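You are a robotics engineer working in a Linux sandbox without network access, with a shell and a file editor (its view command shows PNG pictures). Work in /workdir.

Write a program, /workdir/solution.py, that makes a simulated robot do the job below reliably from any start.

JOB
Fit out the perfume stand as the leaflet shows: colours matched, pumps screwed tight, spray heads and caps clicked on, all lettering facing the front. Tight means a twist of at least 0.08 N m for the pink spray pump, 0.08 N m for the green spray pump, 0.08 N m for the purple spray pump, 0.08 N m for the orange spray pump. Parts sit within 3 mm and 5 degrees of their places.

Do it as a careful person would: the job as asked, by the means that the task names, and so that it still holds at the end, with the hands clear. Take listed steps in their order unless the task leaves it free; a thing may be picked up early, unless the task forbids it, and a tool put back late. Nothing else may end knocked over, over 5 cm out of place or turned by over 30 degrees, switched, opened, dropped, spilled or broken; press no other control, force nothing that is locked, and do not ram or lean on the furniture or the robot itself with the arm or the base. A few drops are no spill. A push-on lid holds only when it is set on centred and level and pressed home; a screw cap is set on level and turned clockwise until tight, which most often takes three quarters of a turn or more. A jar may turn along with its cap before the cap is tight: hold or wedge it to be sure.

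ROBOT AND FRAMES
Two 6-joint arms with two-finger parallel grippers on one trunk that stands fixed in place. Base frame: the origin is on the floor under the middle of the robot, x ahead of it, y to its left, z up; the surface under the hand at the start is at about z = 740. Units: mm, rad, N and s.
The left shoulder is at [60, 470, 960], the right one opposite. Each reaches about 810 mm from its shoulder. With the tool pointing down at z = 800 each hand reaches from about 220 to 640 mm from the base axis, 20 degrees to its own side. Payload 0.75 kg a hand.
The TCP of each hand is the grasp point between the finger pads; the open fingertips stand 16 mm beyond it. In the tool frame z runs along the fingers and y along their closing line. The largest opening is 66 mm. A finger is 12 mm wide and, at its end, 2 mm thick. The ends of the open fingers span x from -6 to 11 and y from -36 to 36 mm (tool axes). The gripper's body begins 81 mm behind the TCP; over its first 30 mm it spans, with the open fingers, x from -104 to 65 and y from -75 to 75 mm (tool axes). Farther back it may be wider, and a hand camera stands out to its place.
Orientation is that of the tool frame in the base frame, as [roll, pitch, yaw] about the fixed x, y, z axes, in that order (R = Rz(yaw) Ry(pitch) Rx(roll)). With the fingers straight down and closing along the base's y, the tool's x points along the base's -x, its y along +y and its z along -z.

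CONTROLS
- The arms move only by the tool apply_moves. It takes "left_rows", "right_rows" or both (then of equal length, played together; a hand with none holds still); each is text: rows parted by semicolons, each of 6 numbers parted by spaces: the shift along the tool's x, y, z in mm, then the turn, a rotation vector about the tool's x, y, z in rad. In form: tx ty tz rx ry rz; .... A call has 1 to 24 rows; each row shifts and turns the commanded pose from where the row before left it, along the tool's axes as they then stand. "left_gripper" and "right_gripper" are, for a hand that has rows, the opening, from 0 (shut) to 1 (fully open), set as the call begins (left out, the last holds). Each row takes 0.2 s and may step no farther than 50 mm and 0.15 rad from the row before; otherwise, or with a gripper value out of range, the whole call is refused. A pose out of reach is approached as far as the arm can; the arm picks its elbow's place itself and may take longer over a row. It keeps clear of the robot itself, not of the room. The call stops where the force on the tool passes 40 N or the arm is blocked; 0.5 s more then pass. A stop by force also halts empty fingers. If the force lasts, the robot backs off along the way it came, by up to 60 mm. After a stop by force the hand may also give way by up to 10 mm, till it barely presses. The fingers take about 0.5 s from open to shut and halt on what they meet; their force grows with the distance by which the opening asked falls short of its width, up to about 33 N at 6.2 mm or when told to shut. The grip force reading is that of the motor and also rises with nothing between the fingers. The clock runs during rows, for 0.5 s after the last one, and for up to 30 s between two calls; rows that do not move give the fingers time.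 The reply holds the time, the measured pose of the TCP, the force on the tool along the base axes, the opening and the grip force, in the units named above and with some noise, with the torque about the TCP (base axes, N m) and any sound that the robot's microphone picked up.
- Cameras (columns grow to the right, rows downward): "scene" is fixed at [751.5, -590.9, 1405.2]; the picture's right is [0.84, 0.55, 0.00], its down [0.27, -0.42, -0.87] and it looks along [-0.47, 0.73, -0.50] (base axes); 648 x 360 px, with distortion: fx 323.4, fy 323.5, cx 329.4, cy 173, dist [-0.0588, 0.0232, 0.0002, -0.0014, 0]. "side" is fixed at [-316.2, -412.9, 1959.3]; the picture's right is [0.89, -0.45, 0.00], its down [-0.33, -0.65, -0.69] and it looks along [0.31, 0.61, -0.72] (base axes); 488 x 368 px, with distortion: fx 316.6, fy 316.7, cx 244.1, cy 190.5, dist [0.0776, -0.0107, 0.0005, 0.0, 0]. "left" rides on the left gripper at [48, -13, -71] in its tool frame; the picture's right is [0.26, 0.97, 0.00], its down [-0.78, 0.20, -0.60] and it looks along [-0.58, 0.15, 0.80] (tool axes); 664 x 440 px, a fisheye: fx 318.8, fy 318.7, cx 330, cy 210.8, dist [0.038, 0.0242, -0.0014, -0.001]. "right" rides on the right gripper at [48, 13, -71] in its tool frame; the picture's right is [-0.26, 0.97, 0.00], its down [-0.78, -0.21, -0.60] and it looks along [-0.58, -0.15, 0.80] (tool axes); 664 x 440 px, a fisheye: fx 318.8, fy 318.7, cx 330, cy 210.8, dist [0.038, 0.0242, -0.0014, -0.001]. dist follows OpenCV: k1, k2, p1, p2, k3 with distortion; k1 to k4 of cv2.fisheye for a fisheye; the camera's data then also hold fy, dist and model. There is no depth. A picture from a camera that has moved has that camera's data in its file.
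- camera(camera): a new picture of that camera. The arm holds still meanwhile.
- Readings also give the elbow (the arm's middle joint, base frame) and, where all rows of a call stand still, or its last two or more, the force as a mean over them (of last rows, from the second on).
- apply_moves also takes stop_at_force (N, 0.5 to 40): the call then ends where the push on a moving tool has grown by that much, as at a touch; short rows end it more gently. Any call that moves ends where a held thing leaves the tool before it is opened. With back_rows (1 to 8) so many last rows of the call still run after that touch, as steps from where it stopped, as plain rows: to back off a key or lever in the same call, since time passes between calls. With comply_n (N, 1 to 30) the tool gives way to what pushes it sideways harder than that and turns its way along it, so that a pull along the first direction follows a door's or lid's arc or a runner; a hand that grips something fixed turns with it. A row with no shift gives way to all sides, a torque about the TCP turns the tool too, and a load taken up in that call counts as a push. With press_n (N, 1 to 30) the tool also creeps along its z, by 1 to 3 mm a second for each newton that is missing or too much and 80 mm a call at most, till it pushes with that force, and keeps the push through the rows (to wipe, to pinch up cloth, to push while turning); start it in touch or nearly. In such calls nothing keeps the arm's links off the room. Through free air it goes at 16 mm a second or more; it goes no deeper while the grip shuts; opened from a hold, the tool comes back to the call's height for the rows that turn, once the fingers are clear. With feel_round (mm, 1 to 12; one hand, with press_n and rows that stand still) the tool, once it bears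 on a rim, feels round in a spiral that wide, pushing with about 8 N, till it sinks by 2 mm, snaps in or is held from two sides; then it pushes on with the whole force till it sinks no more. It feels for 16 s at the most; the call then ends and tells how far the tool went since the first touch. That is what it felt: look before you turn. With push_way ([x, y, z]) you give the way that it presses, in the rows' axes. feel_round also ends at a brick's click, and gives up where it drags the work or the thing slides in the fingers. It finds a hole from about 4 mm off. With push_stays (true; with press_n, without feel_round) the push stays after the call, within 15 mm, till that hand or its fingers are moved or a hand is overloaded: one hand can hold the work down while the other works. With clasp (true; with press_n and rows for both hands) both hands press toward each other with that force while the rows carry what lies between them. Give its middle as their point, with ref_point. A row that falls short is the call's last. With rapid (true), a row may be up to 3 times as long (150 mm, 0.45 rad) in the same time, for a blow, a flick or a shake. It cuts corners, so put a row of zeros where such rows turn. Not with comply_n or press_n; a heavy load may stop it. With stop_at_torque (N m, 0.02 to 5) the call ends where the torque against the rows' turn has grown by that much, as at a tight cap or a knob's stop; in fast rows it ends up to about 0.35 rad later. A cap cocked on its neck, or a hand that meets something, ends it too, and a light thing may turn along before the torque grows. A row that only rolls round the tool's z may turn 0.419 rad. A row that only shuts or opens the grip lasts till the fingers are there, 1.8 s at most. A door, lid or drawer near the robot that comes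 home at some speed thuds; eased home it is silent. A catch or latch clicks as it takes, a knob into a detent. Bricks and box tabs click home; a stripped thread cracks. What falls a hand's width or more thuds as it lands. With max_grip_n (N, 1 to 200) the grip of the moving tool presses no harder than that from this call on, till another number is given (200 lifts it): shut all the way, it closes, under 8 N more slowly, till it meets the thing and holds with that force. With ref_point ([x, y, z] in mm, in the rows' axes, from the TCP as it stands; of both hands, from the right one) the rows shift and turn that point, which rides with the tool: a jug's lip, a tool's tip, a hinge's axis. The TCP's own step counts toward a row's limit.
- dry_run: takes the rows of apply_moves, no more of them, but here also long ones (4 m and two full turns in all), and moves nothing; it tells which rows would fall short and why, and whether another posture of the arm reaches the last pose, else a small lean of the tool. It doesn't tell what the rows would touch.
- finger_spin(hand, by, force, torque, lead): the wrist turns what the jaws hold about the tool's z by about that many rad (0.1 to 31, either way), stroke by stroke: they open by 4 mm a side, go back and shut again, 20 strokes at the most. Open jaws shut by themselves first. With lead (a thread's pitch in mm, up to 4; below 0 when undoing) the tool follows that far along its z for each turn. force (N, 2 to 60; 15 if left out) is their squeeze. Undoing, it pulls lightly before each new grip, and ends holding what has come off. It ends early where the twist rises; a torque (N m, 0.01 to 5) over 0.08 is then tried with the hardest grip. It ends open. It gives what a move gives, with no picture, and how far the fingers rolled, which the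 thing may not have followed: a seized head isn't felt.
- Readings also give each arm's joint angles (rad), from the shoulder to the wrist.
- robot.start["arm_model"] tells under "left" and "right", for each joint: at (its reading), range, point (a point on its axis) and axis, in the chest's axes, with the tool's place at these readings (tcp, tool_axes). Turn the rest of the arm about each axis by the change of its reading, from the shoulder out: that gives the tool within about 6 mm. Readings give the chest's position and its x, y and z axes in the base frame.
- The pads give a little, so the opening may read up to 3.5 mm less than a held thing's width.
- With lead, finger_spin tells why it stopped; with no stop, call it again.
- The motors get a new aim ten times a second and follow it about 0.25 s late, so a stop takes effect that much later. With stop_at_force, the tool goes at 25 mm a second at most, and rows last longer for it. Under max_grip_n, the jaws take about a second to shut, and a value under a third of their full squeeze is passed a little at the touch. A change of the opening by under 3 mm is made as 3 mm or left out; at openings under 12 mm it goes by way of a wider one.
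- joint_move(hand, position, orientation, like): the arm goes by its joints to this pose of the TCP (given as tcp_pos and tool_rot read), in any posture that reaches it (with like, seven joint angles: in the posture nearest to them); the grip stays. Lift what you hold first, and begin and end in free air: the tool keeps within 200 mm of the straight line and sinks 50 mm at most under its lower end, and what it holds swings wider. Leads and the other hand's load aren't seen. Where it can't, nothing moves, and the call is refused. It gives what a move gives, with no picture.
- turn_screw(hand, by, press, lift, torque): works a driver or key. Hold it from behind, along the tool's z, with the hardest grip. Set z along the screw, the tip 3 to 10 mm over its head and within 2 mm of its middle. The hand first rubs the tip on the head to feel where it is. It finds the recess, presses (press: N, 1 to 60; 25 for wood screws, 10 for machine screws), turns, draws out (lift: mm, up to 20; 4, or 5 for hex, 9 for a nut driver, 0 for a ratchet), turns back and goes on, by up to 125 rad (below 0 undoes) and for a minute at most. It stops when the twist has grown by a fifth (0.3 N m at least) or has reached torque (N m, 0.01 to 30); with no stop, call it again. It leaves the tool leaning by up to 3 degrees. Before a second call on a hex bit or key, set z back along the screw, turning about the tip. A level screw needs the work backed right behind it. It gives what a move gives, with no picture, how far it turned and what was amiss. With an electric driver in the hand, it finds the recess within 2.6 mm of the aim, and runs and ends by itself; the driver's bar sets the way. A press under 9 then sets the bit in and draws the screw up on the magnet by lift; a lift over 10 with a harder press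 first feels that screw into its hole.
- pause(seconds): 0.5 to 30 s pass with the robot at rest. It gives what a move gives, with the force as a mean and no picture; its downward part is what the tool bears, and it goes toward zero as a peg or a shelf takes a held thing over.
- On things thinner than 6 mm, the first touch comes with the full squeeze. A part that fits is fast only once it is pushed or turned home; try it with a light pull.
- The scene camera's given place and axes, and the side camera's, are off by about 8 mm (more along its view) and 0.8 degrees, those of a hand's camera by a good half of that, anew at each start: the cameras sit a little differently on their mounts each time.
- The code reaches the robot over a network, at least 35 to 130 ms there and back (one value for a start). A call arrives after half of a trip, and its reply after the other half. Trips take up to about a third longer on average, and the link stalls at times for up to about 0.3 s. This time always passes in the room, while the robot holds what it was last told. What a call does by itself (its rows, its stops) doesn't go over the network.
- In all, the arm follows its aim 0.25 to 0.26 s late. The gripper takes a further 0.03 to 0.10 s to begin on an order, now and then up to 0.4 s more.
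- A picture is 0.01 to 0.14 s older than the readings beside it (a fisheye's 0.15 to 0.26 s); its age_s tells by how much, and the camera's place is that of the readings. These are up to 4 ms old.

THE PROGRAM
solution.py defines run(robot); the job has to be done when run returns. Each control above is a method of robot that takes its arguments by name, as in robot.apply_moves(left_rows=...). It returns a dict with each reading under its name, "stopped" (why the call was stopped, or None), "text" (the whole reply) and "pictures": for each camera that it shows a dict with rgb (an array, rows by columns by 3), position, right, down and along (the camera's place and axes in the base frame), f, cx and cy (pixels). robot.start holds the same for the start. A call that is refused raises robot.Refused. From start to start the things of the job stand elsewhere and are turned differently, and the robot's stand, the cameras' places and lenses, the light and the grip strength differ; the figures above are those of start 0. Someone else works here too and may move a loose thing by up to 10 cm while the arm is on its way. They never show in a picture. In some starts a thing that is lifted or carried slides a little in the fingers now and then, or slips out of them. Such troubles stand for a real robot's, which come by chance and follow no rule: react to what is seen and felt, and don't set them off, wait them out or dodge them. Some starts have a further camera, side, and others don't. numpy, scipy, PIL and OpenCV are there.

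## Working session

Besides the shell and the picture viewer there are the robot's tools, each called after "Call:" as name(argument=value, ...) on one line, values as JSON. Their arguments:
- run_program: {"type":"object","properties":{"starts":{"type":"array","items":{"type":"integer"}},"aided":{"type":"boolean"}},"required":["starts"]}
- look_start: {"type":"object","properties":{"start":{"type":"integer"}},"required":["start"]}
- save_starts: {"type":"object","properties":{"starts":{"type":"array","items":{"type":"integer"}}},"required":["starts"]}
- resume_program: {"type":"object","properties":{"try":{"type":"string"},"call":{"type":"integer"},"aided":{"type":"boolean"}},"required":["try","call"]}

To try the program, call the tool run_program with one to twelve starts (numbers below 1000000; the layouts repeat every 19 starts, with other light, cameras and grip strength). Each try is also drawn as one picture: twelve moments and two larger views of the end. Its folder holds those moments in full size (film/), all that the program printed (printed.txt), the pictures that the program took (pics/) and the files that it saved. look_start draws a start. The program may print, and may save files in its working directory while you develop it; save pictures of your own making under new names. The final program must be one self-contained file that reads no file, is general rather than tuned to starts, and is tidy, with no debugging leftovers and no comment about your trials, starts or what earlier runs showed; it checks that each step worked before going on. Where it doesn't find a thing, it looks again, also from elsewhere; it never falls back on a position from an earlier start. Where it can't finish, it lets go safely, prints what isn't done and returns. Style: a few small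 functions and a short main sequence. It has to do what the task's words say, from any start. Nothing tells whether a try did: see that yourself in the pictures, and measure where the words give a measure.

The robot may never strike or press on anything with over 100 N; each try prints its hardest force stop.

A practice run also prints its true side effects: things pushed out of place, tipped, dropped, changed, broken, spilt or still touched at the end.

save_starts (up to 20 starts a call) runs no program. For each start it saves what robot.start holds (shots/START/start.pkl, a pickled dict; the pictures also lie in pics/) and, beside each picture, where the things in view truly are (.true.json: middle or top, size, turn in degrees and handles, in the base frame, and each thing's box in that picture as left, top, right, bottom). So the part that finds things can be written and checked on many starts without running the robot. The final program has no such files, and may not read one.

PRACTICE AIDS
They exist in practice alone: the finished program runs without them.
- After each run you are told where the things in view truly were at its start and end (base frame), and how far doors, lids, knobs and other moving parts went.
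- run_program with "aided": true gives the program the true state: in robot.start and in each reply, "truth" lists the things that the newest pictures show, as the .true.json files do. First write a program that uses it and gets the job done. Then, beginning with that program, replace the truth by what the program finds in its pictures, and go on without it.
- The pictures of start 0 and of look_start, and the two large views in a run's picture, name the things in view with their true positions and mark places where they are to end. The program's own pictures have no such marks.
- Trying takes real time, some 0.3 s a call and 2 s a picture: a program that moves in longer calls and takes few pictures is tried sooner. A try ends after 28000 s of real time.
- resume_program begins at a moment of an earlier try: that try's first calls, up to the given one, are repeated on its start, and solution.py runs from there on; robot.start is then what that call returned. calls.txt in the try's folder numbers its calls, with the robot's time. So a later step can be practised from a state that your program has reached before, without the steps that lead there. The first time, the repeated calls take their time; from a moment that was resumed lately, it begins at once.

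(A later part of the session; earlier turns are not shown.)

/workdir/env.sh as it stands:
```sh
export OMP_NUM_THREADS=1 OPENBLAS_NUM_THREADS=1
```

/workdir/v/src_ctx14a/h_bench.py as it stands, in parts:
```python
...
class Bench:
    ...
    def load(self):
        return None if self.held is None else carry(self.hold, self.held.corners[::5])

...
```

```bash
cd /workdir && sed -n 255,372p runs/031_start224/trace.txt | cut -c1-150; cat stat6.py | head -40
```

```text
c444 t796 v103 stand [-0.48  0.9   0.75] [-0.03  0.08  0.24] 1.00 18
c444 t796 v103 stack purple bottle [ 0.86 -0.56 -0.32] 0.85 0.85 88
c446 t798 v104 hold purple pump [ 0.06 -0.06  0.01] [ 0.13 -0.09 -0.04] [0.84] 170 18.40
c447 t799 v104 lead [ 0.98 -1.48 17.35]
c448 t800 v104 glide [ -2.91   5.15 -14.21] [ 1.12 -0.9   1.36]
c449 t801 v104 glide [-1.88  1.61 -9.38] [ 0.1   0.22 -0.28]
c450 t802 v104 glide [-1.47 -1.76 -6.77] [-0.39  0.36 -0.14]
c451 t804 v104 glide [  1.86   1.78 -11.91] [ 0.15 -0.99  0.62]
c452 t805 v104 glide [ -0.17   1.28 -12.67] [ 0.46 -0.18  0.39]
c453 t806 v104 glide [ -1.52  -2.05 -12.47] [-0.68  0.66 -1.05]
c454 t808 v104 glide [ 5.07 -0.13 -6.7 ] [-0.21  0.16 -0.83]
c455 t809 v104 push 2 0.14 (-1.80 2.40 5.00) 0
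c458 t813 v104 SCREW purple pump left 0
c462 t819 v106 stand [ 0.69 -1.02 -0.86] [-0.07  0.51 -0.16] 0.98 164
c462 t819 v106 stack purple pump [0.11 0.83 1.44] 0.72 1.00 45
c464 t825 v106 lead [ 2.48 -0.47 19.95]
c465 t827 v106 glide [ -2.49   0.48 -12.13] [ 1.24 -0.78  2.66]
c466 t828 v106 glide [-1.54  1.03 -7.8 ] [-0.1  -0.43 -0.13]
c467 t830 v106 grip 18.60 24.10
c468 t835 v106 stroke 303.29 0.02 18.40 [-0.36 -0.27 -0.22] 
c473 t843 v106 lead [ 2.53 -0.39 15.67]
c474 t844 v106 glide [-3.15 -2.24 -6.25] [ 0.04 -0.38 -1.42]
c475 t845 v106 glide [ 0.84  2.8  -5.64] [-0.16 -0.04 -1.11]
c476 t847 v106 grip 18.50 24.40
c477 t852 v106 stroke 570.56 0.12 18.80 [ 1.03  1.64 -1.59] 
c479 t855 v106 SCREW purple pump left 0
c483 t861 v108 stand [-0.09 -0.01  0.06] [-0.05  0.44  0.03] 0.99 151
c483 t861 v108 stack purple pump [-0.69  0.01  0.45] 0.71 1.00 36
c485 t868 v108 lead [ 1.95 -0.53 16.15]
c486 t869 v108 glide [-3.65 -1.22 -9.08] [ 0.67 -0.46 -1.25]
c487 t870 v108 glide [-1.12  0.81 -4.9 ] [-0.66  0.7  -1.43]
c488 t872 v108 grip 18.70 24.50
c489 t873 v108 stroke 590.92 0.23 18.70 [-0.3   2.25 -1.61] 
c491 t876 v108 plan 5.40
c491 t876 v108 TRANSFER orange pump right lean [40. 40.] True [501.13  59.12 813.34]
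c496 t888 v110 locate orange pump [-0.1   1.19 -1.86] [-0.01 -0.   -2.44] 1.76
c498 t891 v110 lead [ 1.06  1.37 15.32]
c499 t892 v110 glide [ -3.17  -4.47 -11.66] [0.77 1.45 1.95]
c500 t893 v110 glide [-1.93 -1.88 -9.75] [ 0.64 -0.28 -0.21]
c501 t895 v110 grip 18.40 23.90
c506 t904 v112 hold orange pump [ 0.97 -0.17 -0.3 ] [-0.15 -0.23  0.02] [0.65] 311 18.40
c506 t904 v112 stand [-0.8  -0.37  0.1 ] [-0.14  0.15 -0.13] 0.98 127
c506 t904 v112 stack orange bottle [0.31 0.46 0.52] 0.74 0.74 145
c508 t906 v113 hold orange pump [ 0.11 -0.03 -0.05] [ 0.05 -0.14  0.  ] [0.69] 165 18.40
c509 t907 v113 lead [ 1.65  1.62 17.33]
c510 t908 v113 glide [-2.83 -2.66 -8.05] [0.36 0.69 0.7 ]
c511 t909 v113 glide [ -1.41  -1.58 -10.07] [0.41 0.23 1.49]
c512 t910 v113 glide [ -1.74  -0.48 -12.49] [-0.84 -0.33 -0.69]
c513 t912 v113 glide [  2.73  -1.6  -11.36] [-0.54  0.93  0.87]
c514 t913 v113 glide [  0.1   -0.92 -12.86] [ 0.44 -0.09  0.18]
c515 t914 v113 glide [ -1.99   2.11 -12.13] [ 0.04 -0.92 -2.18]
c516 t916 v113 glide [-0.26 -0.05 -9.81] [0.51 0.63 1.32]
c517 t917 v113 push 2 -0.15 (3.00 2.90 7.10) 0
c520 t921 v113 SCREW orange pump left 4
c526 t934 v115 stand [ 0.9   0.12 -0.2 ] [-0.14  0.47  0.05] 0.93 149
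c526 t934 v115 stack orange pump [0.96 0.24 0.03] 0.56 0.84 76
c528 t940 v115 lead [ 0.29 -1.65 16.14]
c529 t942 v115 glide [ 1.59  3.09 -7.83] [ 1.31 -0.7   4.74]
c530 t943 v115 glide [-2.69 -1.11 -7.36] [ 0.16 -0.87 -1.26]
c531 t945 v115 grip 18.30 24.00
c532 t950 v115 stroke 303.37 0.05 18.10 [-0.71 -0.61 -2.36] 
c537 t959 v115 lead [ 0.81  0.33 15.98]
c538 t960 v115 glide [-0.43 -0.96 -7.99] [-0.84 -0.28 -2.12]
c539 t961 v115 glide [ 2.03  2.84 -5.62] [ 1.27 -1.45  2.58]
c540 t962 v115 glide [-0.42  0.67  2.12] [ 0.02 -0.03 -0.61]
c541 t964 v115 grip 18.30 24.10
c542 t969 v115 stroke 571.34 0.04 18.50 [-1.28  0.19 -2.29] 
c544 t972 v115 SCREW orange pump left 4
c548 t978 v117 stand [0.29 0.21 0.18] [-0.13  0.35 -0.02] 0.98 136
c548 t978 v117 stack orange pump [-0.89 -0.06  0.71] 0.53 0.87 55
c550 t985 v117 lead [ 2.94 -3.77 16.1 ]
c551 t986 v117 glide [-0.14  4.24  5.69] [-1.73  2.52 -6.27]
c552 t987 v117 glide [-1.08 -2.13 -8.25] [-0.95  1.15 -2.98]
c553 t988 v117 glide [ 0.19 -0.42 -4.36] [-1.02  1.   -2.48]
c555 t990 v117 lead [ 1.04 -2.98 17.96]
c556 t992 v117 glide [ 0.01  1.73 -5.96] [ 0.47 -0.59  0.57]
c557 t993 v117 glide [-0.57  0.96 -6.01] [-0.81  1.48 -3.22]
c558 t994 v117 glide [-0.21 -3.02 -3.9 ] [ 0.88 -0.   -3.02]
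c560 t996 v117 lead [ 2.23 -0.85 15.88]
c561 t997 v117 glide [-1.41 -0.18 -5.34] [-0.27  0.77 -2.52]
c562 t998 v117 glide [-0.45  0.2  -6.52] [-0.92 -0.89 -1.12]
c563 t1000 v117 grip 18.50 24.10
c564 t1002 v117 stroke 592.57 0.11 18.90 [-0.59  0.79 -1.58] 
c566 t1005 v117 SCREW orange pump left 4
c570 t1012 v119 stand [-0.32  0.08  0.06] [-0.14  0.36  0.06] 0.98 130
c570 t1012 v119 stack orange pump [-0.   -0.11 -0.23] 0.55 0.90 51
c572 t1018 v119 lead [ 2.11 -0.25 19.69]
c573 t1020 v119 glide [ -3.84  -1.86 -11.46] [-0.64 -0.58 -1.31]
c574 t1021 v119 glide [ 1.88  3.07 -6.24] [ 0.   -0.61  0.9 ]
c575 t1022 v119 grip 18.60 23.90
c576 t1024 v119 stroke 628.53 0.14 18.60 [ 0.05 -0.17 -1.11] 
c578 t1028 v119 SCREW orange pump left 4
c582 t1035 v121 stand [0.33 0.44 0.41] [-0.22  0.39  0.01] 0.96 131
c582 t1035 v121 stack orange pump [-0.28  0.01  0.81] 0.49 0.85 55
c584 t1041 v121 lead [ 2.64 -2.24 18.91]
c585 t1042 v121 glide [-3.82 -0.42 -0.65] [-1.26  2.44 -4.64]
c586 t1043 v121 glide [-0.15 -0.82 -9.04] [-0.14  0.34 -0.55]
c587 t1045 v121 grip 18.50 24.00
c588 t1048 v121 stroke 689.94 0.06 18.60 [-1.21 -0.67 -0.54] 
c590 t1051 v121 SCREW orange pump left 4
c594 t1057 v123 stand [-0.18 -0.57 -0.65] [-0.08  0.31 -0.13] 0.93 137
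c594 t1057 v123 stack orange pump [ 0.39 -0.11 -0.97] 0.55 0.89 55
c596 t1063 v123 lead [ 1.35 -0.36 16.62]
c597 t1065 v123 glide [-3.19 -1.66 -9.18] [ 0.09 -1.4   1.54]
c598 t1066 v123 glide [ 1.63  3.44 -6.16] [0.37 0.02 0.25]
c599 t1068 v123 grip 18.50 23.80
c600 t1071 v123 TEXT stopped in row 12 (left hand): the held thing left the tool; the commanded pose is now the measured one stopped in row 12 (left h
c600 t1071 v123 TROUBLE the left arm was stopped in row 12 (left hand): the held thing left the tool; the commanded pose is now the measured one 
c603 t1075 v123 SCREW orange pump left 4
c607 t1081 v125 stand [0.02 0.1  0.27] [-0.14  0.3   0.01] 0.89 137
c607 t1081 v125 stack orange pump [-0.05 -0.38  0.03] 0.57 0.88 59
c609 t1087 v125 lead [ 1.83 -1.42 17.12]
c610 t1088 v125 glide [-3.31 -0.5  -2.29] [-0.76  1.6  -4.02]
c611 t1090 v125 glide [-0.67 -0.77 -7.16] [-0.13 -1.42  2.56]
c612 t1090 v125 glide [ 2.11  2.94 -1.18] [-0.57  0.09 -1.63]
c613 t1092 v125 grip 18.50 24.30
c614 t1095 v125 stroke 893.90 0.12 18.60 [-0.61  0.97 -1.34] 
c616 t1098 v125 SCREW orange pump left 4
import glob,re,sys,collections
out=collections.defaultdict(list)
for f in sorted(sum((glob.glob('runs/%s_*/trace.txt'%r) for r in sys.argv[1:]),[])):
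    cur=None;jobs={}
    for l in open(f):
        w=l.split()
        if len(w)<4: continue
        if w[3]=='SCREW': cur=jobs.setdefault(w[4],dict(lean=int(w[7]),n=0,tr=[],tw=[],z=[]));cur['n']+=1
        elif w[3]=='TRANSFER': cur=None
        elif cur is not None:
            if w[3]=='TROUBLE': cur['tr'].append(' '.join(w[7:11]))
            if w[3]=='stroke': cur['tw'].append('%.0f:%s'%(float(w[4]),w[5]))
            if w[3]=='glide': cur['z'].append(float(l.replace(']',' ').split()[-1]))
    for c,j in jobs.items(): out[j['lean']].append((f[5:-10],c,j))
for k in sorted(out):
    v=out[k];print('lean',k,len(v),'calls',[x[2]['n'] for x in v] if k else collections.Counter(x[2]['n'] for x in v))
    for f,c,j in v:
        if j['tr'] or j['n']>2 or k>3: print('    ',f,c,j['tr'],' '.join(j['tw']),'zmax %.0f'%max(map(abs,j['z']+[0])))
```

```bash
cd /workdir && cat src/b_arm.py
```

```text
# ---------------------------------------------------------------- one arm

OPEN = 66.0
FRICTION = np.array([2.1, 18.5, 6.6, 4.0, 3.6, 3.0]) / 1000
STIFFNESS = np.array([43, 265, 227, 78, 37, 10.4]) * 1000
STILL = '0 0 0 0 0 0'


class Trouble(Exception):
    """A step did not work out."""


class NoWay(Trouble):
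    """No free path was found, and nothing has moved."""


class Blocked(Trouble):
    """The hand was kept from a place."""


def overreach(q):
    """How far joint angles lie beyond their limits."""
    return np.maximum(LOWEST - q, q - HIGHEST).max(-1)


def within_limits(q, margin=0.0):
    return overreach(q) < -margin


def read_pose(reply, side):
    return frame(Rotation.from_euler('xyz', reply[side + '_tool_rot']).as_matrix(), reply[side + '_tcp_pos'])


def joint_path(stops):
    """Joint angles, one set for each row, that lead through the stops."""
    path = []
    for start, end in zip(stops, stops[1:]):
        count = int(np.ceil(max(abs(end - start) / [0.07, 0.06, 0.08, 0.12, 0.12, 0.13]) - 1e-6))
        path += [start + (end - start) * (i + 1) / count for i in range(count)]
    return np.array(path or stops[-1:])


class Arm:
    """Moves a hand in true coordinates. Its errors are those of the joints, the base, the camera and the lens."""

    def __init__(self, robot, side):
        start = robot.start
        self.robot, self.side, self.sign = robot, side, 1 if side == 'left' else -1
        self.shoulder = np.add(start['chest position'], start['arm_model'][side]['point'][1])
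        picture = start['pictures'][side]
        axes = Rotation.from_matrix(np.column_stack([picture[k] for k in ('right', 'down', 'along')]))
        self.drawn_mount = inv(read_pose(start, side)) @ frame(axes.as_matrix(), picture['position'])
        self.errors, self.white, self.snaps = np.zeros(16), np.ones(3), 0
        self.read(start)
        self.aim = self.joints

    def read(self, reply):
        self.reply, self.snaps = reply, self.snaps + ('snap' in reply['text'].partition('heard')[2])
        self.joints = inverse(self.shoulder, read_pose(reply, self.side))
        self.opening = reply[self.side + '_opening']

    def tool(self, joints=None, errors=None):
        errors = self.errors if errors is None else errors
        return forward(self.shoulder + errors[6:9], (self.joints if joints is None else joints) + errors[:6])

    def mount(self, errors=None):
        errors = self.errors if errors is None else errors
        return self.drawn_mount @ frame(errors[12:15], errors[9:12])

    def solve(self, poses):
        return inverse(self.shoulder + self.errors[6:9], poses) - self.errors[:6]

    def reaches(self, poses, margin=0.0):
        return within_limits(self.solve(poses), margin)

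    def lag(self, joints):
        """How far each joint's aim must lead it to overcome friction, and the sag under gravity."""
        spread = (norm(carry(self.tool(joints), -100 * Z)[:2] - self.shoulder[:2]) - 450) / 100
        shoulder = np.eye(6)[1] * spread / 1000
        return FRICTION + 3.4 * shoulder, -4.5 * shoulder

    def preload(self, joints, force):
        """How far each joint's aim must lead it for the fingertips to push down with this force."""
        heights = [carry(self.tool(joints + 1e-4 * nudge), 10 * Z)[2] for nudge in np.eye(7, 6)]
        return force * (heights[6] - np.array(heights[:6])) / 1e-4 / STIFFNESS

    def play(self, rows, **options):
        for first in range(0, len(rows), 24):
            self.read(self.robot.apply_moves(**{self.side + '_rows': ';'.join(rows[first:first + 24])}, **options))
            if self.reply['stopped']:
                self.aim = self.joints
                raise Blocked('the %s arm was %s' % (self.side, self.reply['stopped']))

    def send(self, aims, rest=0, **options):
        """Sets the joints' aims one after the other, as rows."""
        pose, rows = forward(self.shoulder, self.aim), []
        for self.aim in aims:
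            goal = forward(self.shoulder, self.aim)
            count = int(max(norm(goal[:3, 3] - pose[:3, 3]) / 48, norm(turn_of(inv(pose) @ goal)) / 0.145)) + 1
            for left in range(count, 0, -1):
                step = inv(pose) @ between(pose, goal, 1 / left)
                rows.append(' '.join('%.5f' % v for v in (*step[:3, 3], *turn_of(step))))
                pose = pose @ step
        self.play(rows + [STILL] * rest, **options)

    def outcome(self, aims):
        """Where friction leaves the joints after these aims."""
        joints = self.joints
        for aim in aims:
            band, sag = self.lag(joints)
            joints = np.clip(joints, aim - sag - band, aim - sag + band)
        return joints

    def drive(self, aims, rest=0, **options):
        """Sends aims, and learns from where the joints come to rest how far the true aim has strayed."""
        begin, expected = self.joints, self.outcome(aims)
        self.send(aims, rest, **options)
        band, sag = self.lag(self.joints)
        lead = np.where(abs(self.joints - begin) > 0.002, self.aim - expected, self.aim - self.joints) - sag
        self.aim = self.joints + sag + np.clip(lead, -band, band)

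    def lead(self, path):
        """The aims that take the joints along a path against their friction."""
        band, sag = self.lag(self.joints)
        last, slack, aims = self.joints, np.clip((self.aim - self.joints - sag) / band, -1, 1), []
        for q in path:
            moves = abs(q - last) > 0.0008
            slack, last = np.where(moves, np.sign(q - last), slack), np.where(moves, q, last)
            band, sag = self.lag(q)
            aims.append(last + sag + slack * band)
        return aims

    def follow(self, path, rest=0, **options):
        self.drive(self.lead(path), rest, **options)

    def straight(self, goal, step):
        here = self.tool()
        count = int(max(norm(goal[:3, 3] - here[:3, 3]) / step, norm(turn_of(inv(here) @ goal)) / 0.1)) + 1
        path = self.solve(np.array([between(here, goal, (i + 1) / count) for i in range(count)]))
        if overreach(path).max() > max(0.06, overreach(self.solve(here)) + 0.02):
            raise NoWay('the %s hand cannot reach there' % self.side)
        return path

    def line(self, goal, step=12.0, **options):
        self.follow(self.straight(goal, step), **options)

    def glide(self, point, spot):
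        """Lowers a point of the tool to a spot, with rows that do not turn: those are the most exact. Gives the miss."""
        aimed, here = forward(self.shoulder, self.aim), carry(self.tool(), point)
        way, move, aims = np.r_[spot[:2], min(spot[2], here[2] - 0.2)] - here, np.zeros(3), []
        for share in np.linspace(0, 1, int(norm(way) / 4) + 2)[1:]:
            for _ in range(20):
                aim = inverse(self.shoulder, shift(*move) @ aimed)
                if not within_limits(aim, -0.2):
                    raise NoWay('the %s hand cannot reach there' % self.side)
                move = move + 0.7 * (here + share * way - carry(self.tool(self.outcome(aims + [aim])), point))
            aims.append(aim)
        self.drive(aims)
        note('glide', move, carry(self.tool(), point) - spot)
        return carry(self.tool(), point) - spot

    def descend(self, goal, point, tolerance):
        """Comes down to a pose, square to the closing line and most exactly with one point of the tool. Gives the miss."""
        wrist, square = carry(goal, -HAND * Z) - self.shoulder, Z - goal[2, 1] * goal[:3, 1]
        slant = square / square[2] + 0.12 * np.sign(wrist[2]) * unit(wrist * [1, 1, 0])  # This keeps the elbow turning one way.
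        self.line(shift(*17 * slant) @ goal)
        note('lead', carry(self.tool(), point) - carry(goal, point))
        for height in (8, 0, -0.5):
            miss = self.glide(point, carry(goal, point) + height * slant)
            if miss[2] > 7.5 or not height and norm(miss[:2]) < tolerance and miss[2] < 1.5:
                break
        return miss + height * slant

    def push(self, height, force):
        """Goes straight down towards a height and ends with a downward force. Gives the height that is left."""
        aims = self.lead(self.straight(shift(z=min(height - self.tool()[2, 3], -1)) @ self.tool(), 3))
        self.send(aims + [aims[-1] + self.preload(self.joints, share * force)
                          for share in np.linspace(0, 1, int(force / 4) + 2)[1:]], 1)
        note('push', force, self.tool()[2, 3] - height, self.reply[self.side + '_contact_force'], self.snaps)
        return self.tool()[2, 3] - height

    def roll(self, angle, step, sink=0.0, **options):
        """Turns the last joint alone. Gives the twist that it is left with."""
        count = int(abs(angle) / step) + 1
        self.aim = inverse(self.shoulder, forward(self.shoulder, self.aim) @ frame(angle * Z, sink * Z))
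        self.play(['0 0 %.4f 0 0 %.5f' % (sink / count, angle / count)] * count, **options)
        return self.reply[self.side + '_wrist_torque'][2]

    def relax(self):
        """Takes the load off the joints without moving them."""
        self.send(np.linspace(self.aim, self.joints + self.lag(self.joints)[1], 3)[1:])

    def grip(self, width, rest=3, **options):
        self.send([], rest, **{self.side + '_gripper': min(width / OPEN, 1)}, **options)
```

```bash
cd /workdir && . ./env.sh && cat exp/log.py && cat > t90.py <<'EOF'
import sys, pickle
import numpy as np
np.set_printoptions(precision=2, suppress=True, linewidth=200)
d=pickle.load(open('runs/031_start224/dev.pkl','rb'))
for i,v in enumerate(d['views']):
    if 111<=i<=140 and i%2:
        t=v['truth'].get('orange spray pump'); b=v['truth'].get('orange perfume bottle')
        print(i,t and (t['centre'],t['yaw'],t['tilt']),b and (b['centre'],b['yaw'],b['tilt']), v['poses']['orange pump'][0][:3,3])
m=d['moves']
print(type(m),len(m)); print(m[500] if isinstance(m,list) else list(m)[:3])
EOF
timeout 200 python t90.py | cut -c1-900
```

```text
import pickle, traceback, time, os
np.set_printoptions(precision=2, suppress=True, linewidth=250)
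DBG = []
DEV = {'views': [], 'log': [], 'calls': 0, 'time': 0, 'truth': {}, 'path': '.'}
def note(*a):
    if DBG and a[0] not in ('glide', 'lead'):
        DEV['log'].append(('DBG', list(DBG))); DBG.clear()
    DEV['log'].append((DEV['calls'], DEV['time'], len(DEV['views']), a))
    fmt = lambda x: '%.2f' % x if isinstance(x, (float, np.floating)) else '(' + ' '.join(map(fmt, x)) + ')' if isinstance(x, (tuple, list)) else str(x)
    with open(DEV['path'] + '/trace.txt', 'a') as f: f.write('c%d t%.0f v%d ' % (DEV['calls'], DEV['time'], len(DEV['views'])) + ' '.join(map(fmt, a)) + '\n')
LIMIT = 1e9
class TimeUp(BaseException): pass
class Spy:
    def __init__(s, robot): s.robot, s.start, s.Refused = robot, robot.start, robot.Refused
    def apply_moves(s, **k):
        r = s.robot.apply_moves(**k); DEV['calls'] += 1; DEV['time'] = r['time']
        if r['time'] > LIMIT: raise TimeUp
        extra = [l for l in r['text'].split('\n') if l and not l.startswith(('time', 'left', 'right', 'chest', 'stops so far'))]
        if extra or r['stopped']: note('TEXT', r['stopped'], ' '.join(extra))
        DEV.setdefault('moves', []).append((DEV['calls'], k, {x: v for x, v in r.items() if x not in ('pictures', 'truth')}))
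        return r
    def camera(s, **k):
        r = s.robot.camera(**k); DEV['calls'] += 1
        DEV['truth'] = {**DEV['truth'], **{t['name']: t for t in r.get('truth') or []}}
        return r
_view_init = View.__init__
def _init(self, arm, picture=None):
    picture = picture or arm.robot.camera(camera=arm.side)['pictures'][arm.side]
    _view_init(self, arm, picture)
    self.index = len(DEV['views']); b = DEV['bench']
    DEV['views'].append(dict(side=arm.side, joints=arm.joints, opening=arm.opening, errors=arm.errors.copy(), tag='survey' if b.floor > TABLE else 'work', time=DEV['time'],
        truth=DEV['truth'], stand=b.stand, hold=b.hold, held=b.held and b.held.name, poses={p.name: (p.pose, p.fitted) for p in b.parts.values()},
        picture={**picture, 'rgb': cv2.imencode('.webp', picture['rgb'], [cv2.IMWRITE_WEBP_QUALITY, 97])[1]}))
View.__init__ = _init
_bench_init = Bench.__init__
def _binit(self, robot):
    _bench_init(self, robot); DEV['bench'] = self
Bench.__init__ = _binit
def dump(robot):
    b = DEV['bench']
    D = {k: v for k, v in DEV.items() if k != 'bench'}
    D.update(start=dict(robot.start), errors=[a.errors for a in b.arms], white=[a.white for a in b.arms], fixtures=b.fixtures, bare=b.bare, holes=b.holes)
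    D['log'] = [x if x[0] == 'DBG' else (*x[:3], tuple(str(y) if isinstance(y, Exception) else y for y in x[3])) for x in D['log']]
    pickle.dump(D, open(DEV['path'] + '/dev.pkl', 'wb'))
_survey = survey
def survey(bench):
    _survey(bench); DEV['stand'] = bench.stand; note('SURVEYED', len(bench.bare), 'cpu', time.process_time())
_run = run
def run(robot):
    try: _run(Spy(robot))
    except TimeUp: note('TIME UP')
    except Exception: note('CRASH', traceback.format_exc()); raise
    finally:
        note('END', 'cpu', time.process_time(), [p.name for p in DEV['bench'].parts.values() if not p.done()]); dump(robot)
111 ([503.0, 18.0, 875.0], -117.0, 0) ([501.0, 55.0, 785.0], -105.0, 0) [ 541.68 -127.05  802.02]
113 ([501.0, 55.0, 802.0], -118.0, 0) ([501.0, 55.0, 785.0], -105.0, 0) [500.47  59.2  813.96]
115 ([501.0, 54.0, 798.0], 61.0, 0) ([501.0, 54.0, 785.0], -106.0, 0) [502.39  59.6  808.98]
117 ([500.0, 54.0, 798.0], 61.0, 0) ([500.0, 54.0, 785.0], -107.0, 0) [501.77  59.73 809.87]
119 ([501.0, 54.0, 798.0], 62.0, 0) ([501.0, 54.0, 785.0], -106.0, 0) [501.53  59.69 809.7 ]
121 ([500.0, 54.0, 798.0], 62.0, 0) ([500.0, 54.0, 785.0], -106.0, 0) [501.61  60.13 810.92]
123 ([501.0, 54.0, 798.0], 63.0, 0) ([501.0, 54.0, 785.0], -105.0, 0) [501.6   59.49 809.3 ]
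125 ([501.0, 54.0, 798.0], 62.0, 0) ([501.0, 54.0, 785.0], -106.0, 0) [501.58  59.21 809.59]
127 ([501.0, 54.0, 798.0], 62.0, 0) ([501.0, 54.0, 785.0], -106.0, 0) [501.8  59.8 810. ]
129 ([501.0, 54.0, 798.0], 64.0, 0) ([501.0, 54.0, 785.0], -105.0, 0) [502.12  58.96 808.74]
131 ([501.0, 54.0, 798.0], 63.0, 0) ([501.0, 54.0, 785.0], -105.0, 0) [501.93  58.84 809.52]
133 ([501.0, 54.0, 798.0], 63.0, 0) ([501.0, 54.0, 785.0], -105.0, 0) [501.68  59.58 810.44]
135 ([501.0, 55.0, 798.0], 62.0, 0) ([501.0, 55.0, 785.0], -105.0, 0) [501.86  59.39 809.77]
137 ([501.0, 55.0, 798.0], 62.0, 0) ([501.0, 55.0, 785.0], -106.0, 0) [501.51  59.86 809.66]
139 ([501.0, 54.0, 798.0], 63.0, 0) ([501.0, 54.0, 785.0], -105.0, 0) [501.77  59.7  809.67]
<class 'list'> 876
(628, {'left_rows': '0 0 0 0 0 0;0 0 0 0 0 0;0 0 0 0 0 0;0 0 0 0 0 0;0 0 0 0 0 0', 'left_gripper': 0.15151515151515152}, {'stopped': None, 'text': "time: 1117.7\nleft_tcp_pos: [491.5, 46.6, 832.0]\nleft_tool_rot: [-3.067, -0.012, -2.562]\nleft_contact_force: [-8.9, 7.8, -2.4]\nleft_mean force: [-5.66, 5.1, -2.06]\nleft_wrist_torque: [-0.26, -0.11, 0.01]\nleft_opening: 10.0\nleft_gripper_force: 0.0\nleft_joint angles: [0.766, 1.065, 0.0, 0.579, 0.03, 1.426, 1.342]\nleft_elbow: [270.0, 268.0, 1053.0]\nright_tcp_pos: [281.1, -504.1, 1014.8]\nright_tool_rot: [-3.121, -0.023, 3.135]\nright_contact_force: [0.2, 0.6, 0.2]\nright_mean force: [0.11, -0.29, 0.19]\nright_wrist_torque: [-0.01, -0.02, -0.01]\nright_opening: 31.4\nright_gripper_force: 0.0\nright_joint angles: [-0.131, -0.424, 0.0, 2.14, -0.024, 1.447, -0.122]\nright_elbow: [-8.1, -461.1, 1257.9]\nleft joints allow a turn about the too
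```

```bash
cd /workdir && . ./env.sh && cat > t90.py <<'EOF'
import sys, pickle
import numpy as np
np.set_printoptions(precision=2, suppress=True, linewidth=200)
d=pickle.load(open('runs/%s/dev.pkl'%sys.argv[1],'rb'))
want=set(map(int,sys.argv[3:]));s=sys.argv[2]
for c,k,r in d['moves']:
    if c in want or c+1 in want:
        print(c,len(k[s+'_rows'].split(';')),r[s+'_tcp_pos'],r[s+'_contact_force'],r[s+'_wrist_torque'],r[s+'_opening'],r[s+'_gripper_force'],r[s+'_joint angles'])
EOF
timeout 200 python t90.py 031_start224 left 468 477 489 532 542 564 576 588 600 614 626 643| cut -c1-200; cat show.py; timeout 100 python stat6.py 024 025 027 031
```

```text
467 6 [514.3, 108.1, 836.5] [14.8, -11.5, 4.8] [0.17, 0.28, -0.02] 18.6 24.1 [0.665, 0.977, 0.0, 0.735, 0.023, 1.419, 2.702]
468 24 [514.1, 108.4, 833.9] [-0.4, 0.5, 1.0] [-0.17, -0.31, 0.02] 18.4 23.9 [0.667, 0.974, 0.0, 0.75, 0.019, 1.403, -2.592]
476 6 [514.1, 108.5, 832.5] [9.1, -8.9, 5.0] [0.25, 0.18, 0.02] 18.5 24.4 [0.665, 0.991, 0.0, 0.723, 0.021, 1.429, 2.705]
477 21 [515.5, 110.3, 830.4] [0.0, 0.3, 2.0] [0.16, 0.13, 0.12] 18.8 23.7 [0.663, 0.99, 0.0, 0.731, 0.016, 1.419, -1.96]
488 6 [511.7, 111.1, 830.9] [-6.0, 4.4, 2.1] [0.0, -0.04, 0.01] 18.7 24.5 [0.665, 0.963, 0.0, 0.782, 0.019, 1.391, 2.697]
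489 4 [512.6, 112.7, 830.9] [-15.4, 13.6, 0.0] [-0.13, -0.19, 0.23] 18.7 23.7 [0.661, 0.963, 0.0, 0.78, 0.019, 1.393, 2.339]
531 6 [498.5, 52.5, 833.7] [15.6, -14.7, 5.4] [0.15, 0.35, -0.02] 18.3 24.0 [0.752, 1.066, 0.0, 0.571, 0.026, 1.431, 2.698]
532 24 [498.9, 53.6, 831.3] [5.8, -5.8, 2.8] [0.23, 0.14, 0.05] 18.1 23.5 [0.75, 1.063, 0.0, 0.585, 0.028, 1.419, -2.595]
541 6 [498.2, 54.7, 831.7] [-19.7, 17.6, 0.0] [-0.14, -0.16, 0.0] 18.3 24.1 [0.75, 1.077, 0.0, 0.555, 0.023, 1.45, 2.697]
542 21 [498.3, 54.4, 829.2] [-19.4, 17.7, 1.2] [-0.19, -0.11, 0.04] 18.5 24.2 [0.752, 1.08, 0.0, 0.557, 0.021, 1.445, -1.979]
563 6 [497.4, 55.4, 830.9] [7.7, -7.3, 6.3] [0.12, 0.39, -0.05] 18.5 24.1 [0.75, 1.044, 0.0, 0.627, 0.023, 1.398, 2.704]
564 4 [497.7, 57.0, 830.7] [-2.5, 4.0, 2.7] [0.15, 0.19, 0.11] 18.9 23.9 [0.749, 1.045, 0.0, 0.623, 0.023, 1.403, 2.335]
575 6 [498.0, 55.3, 832.2] [15.3, -14.9, 7.4] [0.23, 0.26, -0.01] 18.6 23.9 [0.75, 1.042, 0.0, 0.625, 0.021, 1.396, 2.705]
576 7 [498.1, 56.0, 831.0] [-10.5, 8.0, 1.5] [-0.17, -0.09, 0.14] 18.6 23.9 [0.75, 1.04, 0.0, 0.634, 0.023, 1.393, 2.077]
587 6 [498.3, 54.6, 832.0] [17.0, -17.0, 3.6] [0.24, 0.25, -0.05] 18.5 24.0 [0.752, 1.056, 0.0, 0.599, 0.021, 1.414, 2.7]
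588 11 [497.6, 54.1, 832.9] [16.9, -16.2, 4.6] [0.32, 0.41, 0.06] 18.6 24.2 [0.754, 1.056, 0.0, 0.595, 0.021, 1.419, 1.628]
599 6 [498.9, 54.4, 830.9] [13.1, -13.7, 5.8] [0.21, 0.21, 0.04] 18.5 23.8 [0.749, 1.058, 0.0, 0.597, 0.026, 1.412, 2.691]
600 19 [491.9, 44.6, 833.1] [14.7, -16.8, 2.9] [0.3, 0.12, -0.03] 0.0 19.0 [0.766, 1.049, 0.0, 0.609, 0.038, 1.396, 1.667]
613 6 [498.4, 54.2, 830.0] [4.4, -5.3, 0.0] [-0.04, 0.0, 0.02] 18.5 24.3 [0.75, 1.058, 0.0, 0.6, 0.026, 1.41, 2.702]
614 12 [498.2, 54.8, 830.8] [-3.3, 2.6, -0.9] [-0.1, 0.17, 0.12] 18.6 23.8 [0.75, 1.058, 0.0, 0.599, 0.024, 1.415, 0.166]
625 6 [498.9, 54.4, 830.7] [15.4, -15.8, 7.7] [0.22, 0.29, 0.0] 18.5 24.3 [0.752, 1.063, 0.0, 0.59, 0.021, 1.417, 2.693]
626 19 [491.8, 47.0, 832.3] [-4.1, 2.7, -0.4] [-0.09, -0.01, -0.01] 0.0 19.0 [0.764, 1.065, 0.0, 0.578, 0.033, 1.429, 1.337]
642 6 [498.3, 53.7, 829.5] [-9.9, 8.4, 1.5] [-0.08, -0.05, 0.02] 18.3 23.3 [0.749, 1.037, 0.0, 0.642, 0.035, 1.372, 2.695]
643 23 [491.1, 45.0, 830.1] [-10.0, 10.1, -1.2] [-0.25, -0.17, 0.01] 0.0 19.2 [0.764, 1.037, 0.0, 0.644, 0.044, 1.368, 1.335]
# show.py run part mm view... : crops round a part with its believed outline and the labels
from dev import *
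PAL=np.array([(180,100,255),(0,200,0),(200,0,130),(0,128,255),(0,215,255),(140,180,210),(110,110,110),(255,255,255),(0,0,0)],'u1')
def loadw(run):
    D,arms,views=load(run)
    for a,w in zip(arms.values(),D['white']): a.white=w
    return D,arms,views
def tiles(D,views,name,mm,ids,size=300,pose=None):
    col,kind=name.split();p=Part(kind,col);ims=[];lab=[]
    for i in ids:
        v=views[i];d=D['views'][i]
        P=pose if pose is not None else (v.arm.tool(v.joints)@d['hold'] if d['held']==name else d['poses'][name][0])
        if P is None: P=next(x['poses'][name][0] for x in D['views'][i::-1]+D['views'][i:] if x['poses'][name][0] is not None)
        p.pose=P
        im=draw(v,part_edges([v],col,p.pieces)(P,2),2)
        ims.append(crop(v,p.middle(),mm,size,im,2));cv2.putText(ims[-1],str(i),(3,14),0,.5,(0,0,255),1)
        v.labels_at(np.zeros(2));L=PAL[np.where(v.free>0,v.labels['all'],8)]
        lab.append(crop(v,p.middle(),mm,size,L))
    return np.vstack([np.hstack(ims),np.hstack(lab)])
if __name__=='__main__':
    rows=[]
    for spec in sys.argv[1:]:
        run,name,mm,ids=spec.split(':');D,arms,views=loadw(run);rows.append(tiles(D,views,name.replace('_',' '),float(mm),list(map(int,ids.split(',')))))
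    W=max(r.shape[1] for r in rows)
    cv2.imwrite('v/show.png',np.vstack([np.pad(r,((0,0),(0,W-r.shape[1]),(0,0))) for r in rows]))
lean 0 166 calls Counter({1: 109, 2: 42, 3: 14, 4: 1})
     024_start152 pink [] 303:-0.02 571:0.12 592:0.05 628:0.15 688:0.25 zmax 3
     024_start152 green [] 303:0.12 571:0.05 592:0.12 627:0.26 zmax 3
     024_start152 purple [] 303:0.01 570:0.15 591:0.12 626:0.33 zmax 3
     024_start157 pink [] 303:0.09 570:0.11 591:0.15 626:0.37 zmax 2
     025_start171 orange [] 303:0.11 571:0.12 592:0.10 626:0.32 zmax 1
     025_start178 green [] 303:0.01 571:0.09 592:0.11 627:0.31 zmax 1
     025_start178 purple [] 302:0.03 571:0.00 592:0.09 627:0.28 zmax 2
     025_start181 orange [] 303:0.00 571:0.04 592:0.14 626:0.31 zmax 1
     025_start186 green [] 303:0.02 570:0.11 591:0.10 627:0.22 zmax 3
     027_start203 pink [] 304:0.05 571:0.15 592:0.13 628:0.36 zmax 1
     027_start208 green [] 304:0.08 570:0.14 592:0.05 628:0.23 zmax 3
     031_start218 green [] 303:0.02 570:0.11 591:0.08 626:0.19 zmax 9
     031_start221 orange [] 303:-0.05 571:0.06 592:0.13 627:0.20 zmax 2
     031_start224 pink [] 303:-0.01 570:0.12 592:0.11 626:0.24 zmax 2
     031_start224 green [] 303:-0.02 571:0.11 592:0.03 627:0.26 zmax 2
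lean 2 2 calls [1, 1]
lean 4 8 calls [2, 1, 1, 1, 1, 1, 2, 13]
     024_start154 pink [] 303:0.07 572:-0.07 593:0.21 zmax 5
     025_start173 pink [] 303:0.05 570:0.31 zmax 2
     025_start185 green [] 303:0.04 570:0.33 zmax 2
     025_start186 orange [] 303:0.02 570:0.18 zmax 3
     027_start192 pink [] 303:0.03 570:0.26 zmax 6
     031_start211 pink [] 304:0.01 571:0.18 zmax 4
     031_start223 green [] 303:0.08 571:0.05 592:0.27 zmax 7
     031_start224 orange ['was stopped in row', 'was stopped in row', 'was stopped in row', 'was stopped in row', 'was stopped in row', 'was stopped in row', 'was stopped in row', 'was stopped in row'] 303:0.05 571:0.04 593:0.11 629:0.14 690:0.06 894:0.12 zmax 6
lean 5 5 calls [1, 2, 1, 1, 2]
     024_start161 orange [] 303:0.06 570:0.33 zmax 2
     027_start199 purple [] 303:0.07 570:0.14 590:0.16 zmax 3
     027_start199 orange [] 303:0.06 570:0.29 zmax 6
     031_start218 purple [] 303:0.09 570:0.21 zmax 7
     031_start218 orange [] 303:0.07 570:0.10 591:0.25 zmax 4
lean 6 7 calls [1, 4, 1, 1, 1, 3, 3]
     024_start160 orange [] 303:0.01 571:0.18 zmax 6
     024_start161 purple ['did not get to', 'did not get to', 'did not get to'] 303:0.01 571:0.20 zmax 11
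     025_start179 orange [] 303:0.05 570:0.26 zmax 8
     025_start182 pink [] 304:0.02 571:0.22 zmax 12
     027_start201 pink [] 303:0.01 570:0.30 zmax 4
     031_start217 orange ['did not get to'] 303:0.10 571:0.12 591:0.22 zmax 7
     031_start220 pink [] 303:0.07 571:0.09 592:0.11 627:0.21 zmax 8
lean 7 4 calls [3, 1, 1, 3]
     024_start154 green ['was stopped in row'] 303:0.03 592:0.05 627:0.30 zmax 4
     025_start173 green [] 303:0.01 570:0.34 zmax 6
     027_start192 green [] 303:0.01 571:0.19 zmax 9
     031_start211 green [] 303:0.01 571:0.09 592:0.04 627:0.24 zmax 5
```

```bash
cd /workdir && . ./env.sh && timeout 300 python show.py 031_start214:pink_bottle:70:29,30,31,32,33,58 && cat > t89.py <<'EOF'
import sys, pickle
run,name,a,b=sys.argv[1:5]
d=pickle.load(open(f'runs/{run}/dev.pkl','rb'))
for i,v in enumerate(d['views']):
    if not int(a)<=i<=int(b): continue
    for n,t in (v.get('truth') or {}).items():
        if name.replace('_',' ') in n:
            print(i,v['tag'],{k:t[k] for k in t if k in('centre','yaw','tilt')})
EOF
timeout 100 python t89.py 031_start214 pink_perfume_bottle 28 62; sed -n 1,80p src/e_parts.py
```

```text
28 work {'centre': [490.0, 370.0, 756.0], 'yaw': 100.0, 'tilt': 90}
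29 work {'centre': [490.0, 370.0, 756.0], 'yaw': 100.0, 'tilt': 90}
30 work {'centre': [490.0, 370.0, 756.0], 'yaw': 100.0, 'tilt': 90}
31 work {'centre': [591.0, 480.0, 775.0], 'yaw': -32.0, 'tilt': 0}
32 work {'centre': [591.0, 480.0, 775.0], 'yaw': -30.0, 'tilt': 0}
33 work {'centre': [581.0, 494.0, 775.0], 'yaw': -90.0, 'tilt': 0}
34 work {'centre': [581.0, 494.0, 775.0], 'yaw': -90.0, 'tilt': 0}
35 work {'centre': [578.0, 487.0, 776.0], 'yaw': -60.0, 'tilt': 2}
36 work {'centre': [578.0, 486.0, 776.0], 'yaw': -60.0, 'tilt': 3}
37 work {'centre': [578.0, 485.0, 780.0], 'yaw': -60.0, 'tilt': 3}
38 work {'centre': [577.0, 485.0, 778.0], 'yaw': -60.0, 'tilt': 3}
39 work {'centre': [602.0, 510.0, 780.0], 'yaw': 150.0, 'tilt': 3}
40 work {'centre': [604.0, 509.0, 778.0], 'yaw': 150.0, 'tilt': 3}
41 work {'centre': [583.0, 477.0, 780.0], 'yaw': -30.0, 'tilt': 2}
42 work {'centre': [586.0, 479.0, 779.0], 'yaw': -30.0, 'tilt': 3}
43 work {'centre': [580.0, 501.0, 781.0], 'yaw': -120.0, 'tilt': 2}
44 work {'centre': [579.0, 502.0, 781.0], 'yaw': -120.0, 'tilt': 2}
45 work {'centre': [423.0, 526.0, 780.0], 'yaw': -120.0, 'tilt': 2}
46 work {'centre': [422.0, 529.0, 779.0], 'yaw': -120.0, 'tilt': 1}
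47 work {'centre': [425.0, 510.0, 785.0], 'yaw': -60.0, 'tilt': 2}
48 work {'centre': [423.0, 510.0, 780.0], 'yaw': -61.0, 'tilt': 2}
49 work {'centre': [440.0, 539.0, 786.0], 'yaw': 180.0, 'tilt': 2}
50 work {'centre': [440.0, 538.0, 784.0], 'yaw': -180.0, 'tilt': 2}
51 work {'centre': [430.0, 536.0, 791.0], 'yaw': -150.0, 'tilt': 2}
52 work {'centre': [431.0, 537.0, 791.0], 'yaw': -150.0, 'tilt': 2}
53 work {'centre': [430.0, 506.0, 794.0], 'yaw': -30.0, 'tilt': 2}
54 work {'centre': [428.0, 505.0, 792.0], 'yaw': -30.0, 'tilt': 2}
55 work {'centre': [429.0, 534.0, 792.0], 'yaw': -150.0, 'tilt': 2}
56 work {'centre': [429.0, 535.0, 792.0], 'yaw': -150.0, 'tilt': 2}
57 work {'centre': [419.0, 519.0, 793.0], 'yaw': -90.0, 'tilt': 1}
58 work {'centre': [421.0, 522.0, 794.0], 'yaw': -90.0, 'tilt': 1}
59 work {'centre': [424.0, 520.0, 775.0], 'yaw': -90.0, 'tilt': 0}
60 work {'centre': [424.0, 520.0, 775.0], 'yaw': -90.0, 'tilt': 0}
61 work {'centre': [424.0, 520.0, 775.0], 'yaw': -90.0, 'tilt': 0}
62 work {'centre': [424.0, 520.0, 775.0], 'yaw': -90.0, 'tilt': 0}


# ---------------------------------------------------------------- the parts and how they look

COLOURS = ('pink', 'green', 'purple', 'orange')
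STEPS = ('bottle', 'pump', 'head', 'cap', 'slab', 'plate')
ROUND, PLATE_FORMS = STEPS[1:4], STEPS[4:]
POCKET = {colour: shift(*middle - 20 * Z) for colour, middle in zip(COLOURS, POCKETS)}
RING = np.column_stack([f(np.arange(32) * np.pi / 16) for f in (np.cos, np.sin, np.zeros_like)])


def drum(radius, low, high, bevel=0.0):
    return np.vstack([r * RING + z * Z for r, z in ((radius - bevel, low), (radius, low + bevel),
                                                    (radius, high - bevel), (radius - bevel, high))])


def block(x, y, low, high, bevel=0.0):
    half, signs = np.array([x, y, (high - low) / 2]), np.array(list(itertools.product((-1, 1), repeat=3)))
    return np.vstack([signs * (half - bevel * (1 - axis)) for axis in np.eye(3)]) + (low + high) / 2 * Z


# Convex pieces of each kind of part, and whether they are painted. The front is towards -y.
# A slab is the name plate when it has fallen flat; its upper edge is then towards -y.
PIECES = {
    'bottle': [(block(15.9, 15.9, 0, 58.2, 1.3), True), (drum(7.5, 58.2, 70, 0.8), False)],
    'pump': [(drum(12.3, 0, 2), True), (drum(9.6, 2, 14.8, 0.7), True), (drum(5, 14.8, 17.8), True),
             (drum(1.9, 17.8, 27, 0.3), False), (drum(3.2, -11, 0), False), (drum(1.5, -48, -11), False)],
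    'head': [(drum(6.2, 0, 14.2, 0.5), True)],
    'cap': [(drum(13.1, 0, 39.4, 1.0), True)],
    'slab': [(block(60, 11, 0, 3), True)],
    'plate': [(block(60, 1.5, 0, 22), True)],
}
PLATE_IN_SLAB = frame(np.pi / 2 * X, (0, 11, 1.5))


def outlines(view, pose, pieces, spacing=3.0):
    """Points and tangents on each piece's outline that no other piece hides, and the outlines in pixels."""
    eye = carry(inv(pose), view.eye[:3, 3])
    chains, polygons = [], []
    for corners, _ in pieces:
        ahead = unit(corners.mean(0) - eye)
        across = unit(np.cross(ahead, (0.6, 0.7, 0.1)))
        flat = (corners - eye) @ np.array([across, np.cross(ahead, across)]).T / ((corners - eye) @ ahead)[:, None]
        hull = cv2.convexHull((flat * 320).astype(np.float32), clockwise=True, returnPoints=False)[:, 0]
        loop = np.r_[hull, hull[0]]
        length = np.r_[0, np.cumsum(norm(np.diff(flat[loop], axis=0), axis=1))] * 320
        at = np.linspace(0, length[-1], int(length[-1] / spacing) + 6, endpoint=False)
        side = np.searchsorted(length, at, 'right') - 1
        edges = corners[loop[side + 1]] - corners[loop[side]]
        points = corners[loop[side]] + edges * ((at - length[side]) / np.diff(length)[side])[:, None]
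        chains.append((points, unit(edges)))
        polygons.append(view.project(carry(pose, points)).astype(np.float32))
    seen = []
    for i, (points, tangents) in enumerate(chains):
        keep = np.ones(len(points), bool)
        for j, (corners, painted) in enumerate(pieces):
            low, high = corners[:, 2].min(), corners[:, 2].max()
            behind = (eye[2] > high) if pieces[i][0][:, 2].mean() > high else (eye[2] < low)
            if j != i and not (behind and painted != pieces[i][1]):
                keep &= np.array([cv2.pointPolygonTest(polygons[j], tuple(map(float, p)), True) < -1.5 for p in polygons[i]])
        seen.append((points[keep], tangents[keep]))
    return seen, polygons


# Name, range of hue, least saturation and least brightness. Later lines overrule earlier ones.
TINTS = (('glare', 0, 360, -1, 240), ('glare', 170, 350, 0.09, 200), ('wood', 24, 60, 0.13, 0), ('gold', 35, 56, 0.43, 0),
         ('pink', 315, 365, 0.24, 0), ('green', 85, 170, 0.24, 0), ('purple', 245, 298, 0.24, 0),
         ('orange', 5, 23, 0.42, 0), ('orange', 5, 31, 0.62, 0), ('orange', 5, 35, 0.43, 215))
PALE_TINTS = (('wood', 45, 90, 0.06, 0), ('green', 125, 185, 0.12, 0), ('purple', 260, 297, 0.12, 0), ('pink', 297, 355, 0.08, 0))
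LABEL = {name: i for i, name in enumerate([*COLOURS, 'gold', 'wood', 'grey', 'glare', 'hidden'])}


def sorted_by_tint(colours, white, tints, otherwise):
    hue, saturation, value = np.moveaxis(cv2.cvtColor((colours / white).astype(np.float32), cv2.COLOR_RGB2HSV), -1, 0)
    labels, brightness = np.full(hue.shape, LABEL[otherwise], np.uint8), colours.max(-1)
    saturation[saturation * value < 7] = 0
    for name, low, high, least, dimmest in tints:
        labels[((hue - low) % 360 < high - low) & (saturation > least) & (brightness > dimmest)] = LABEL[name]
    return labels
```

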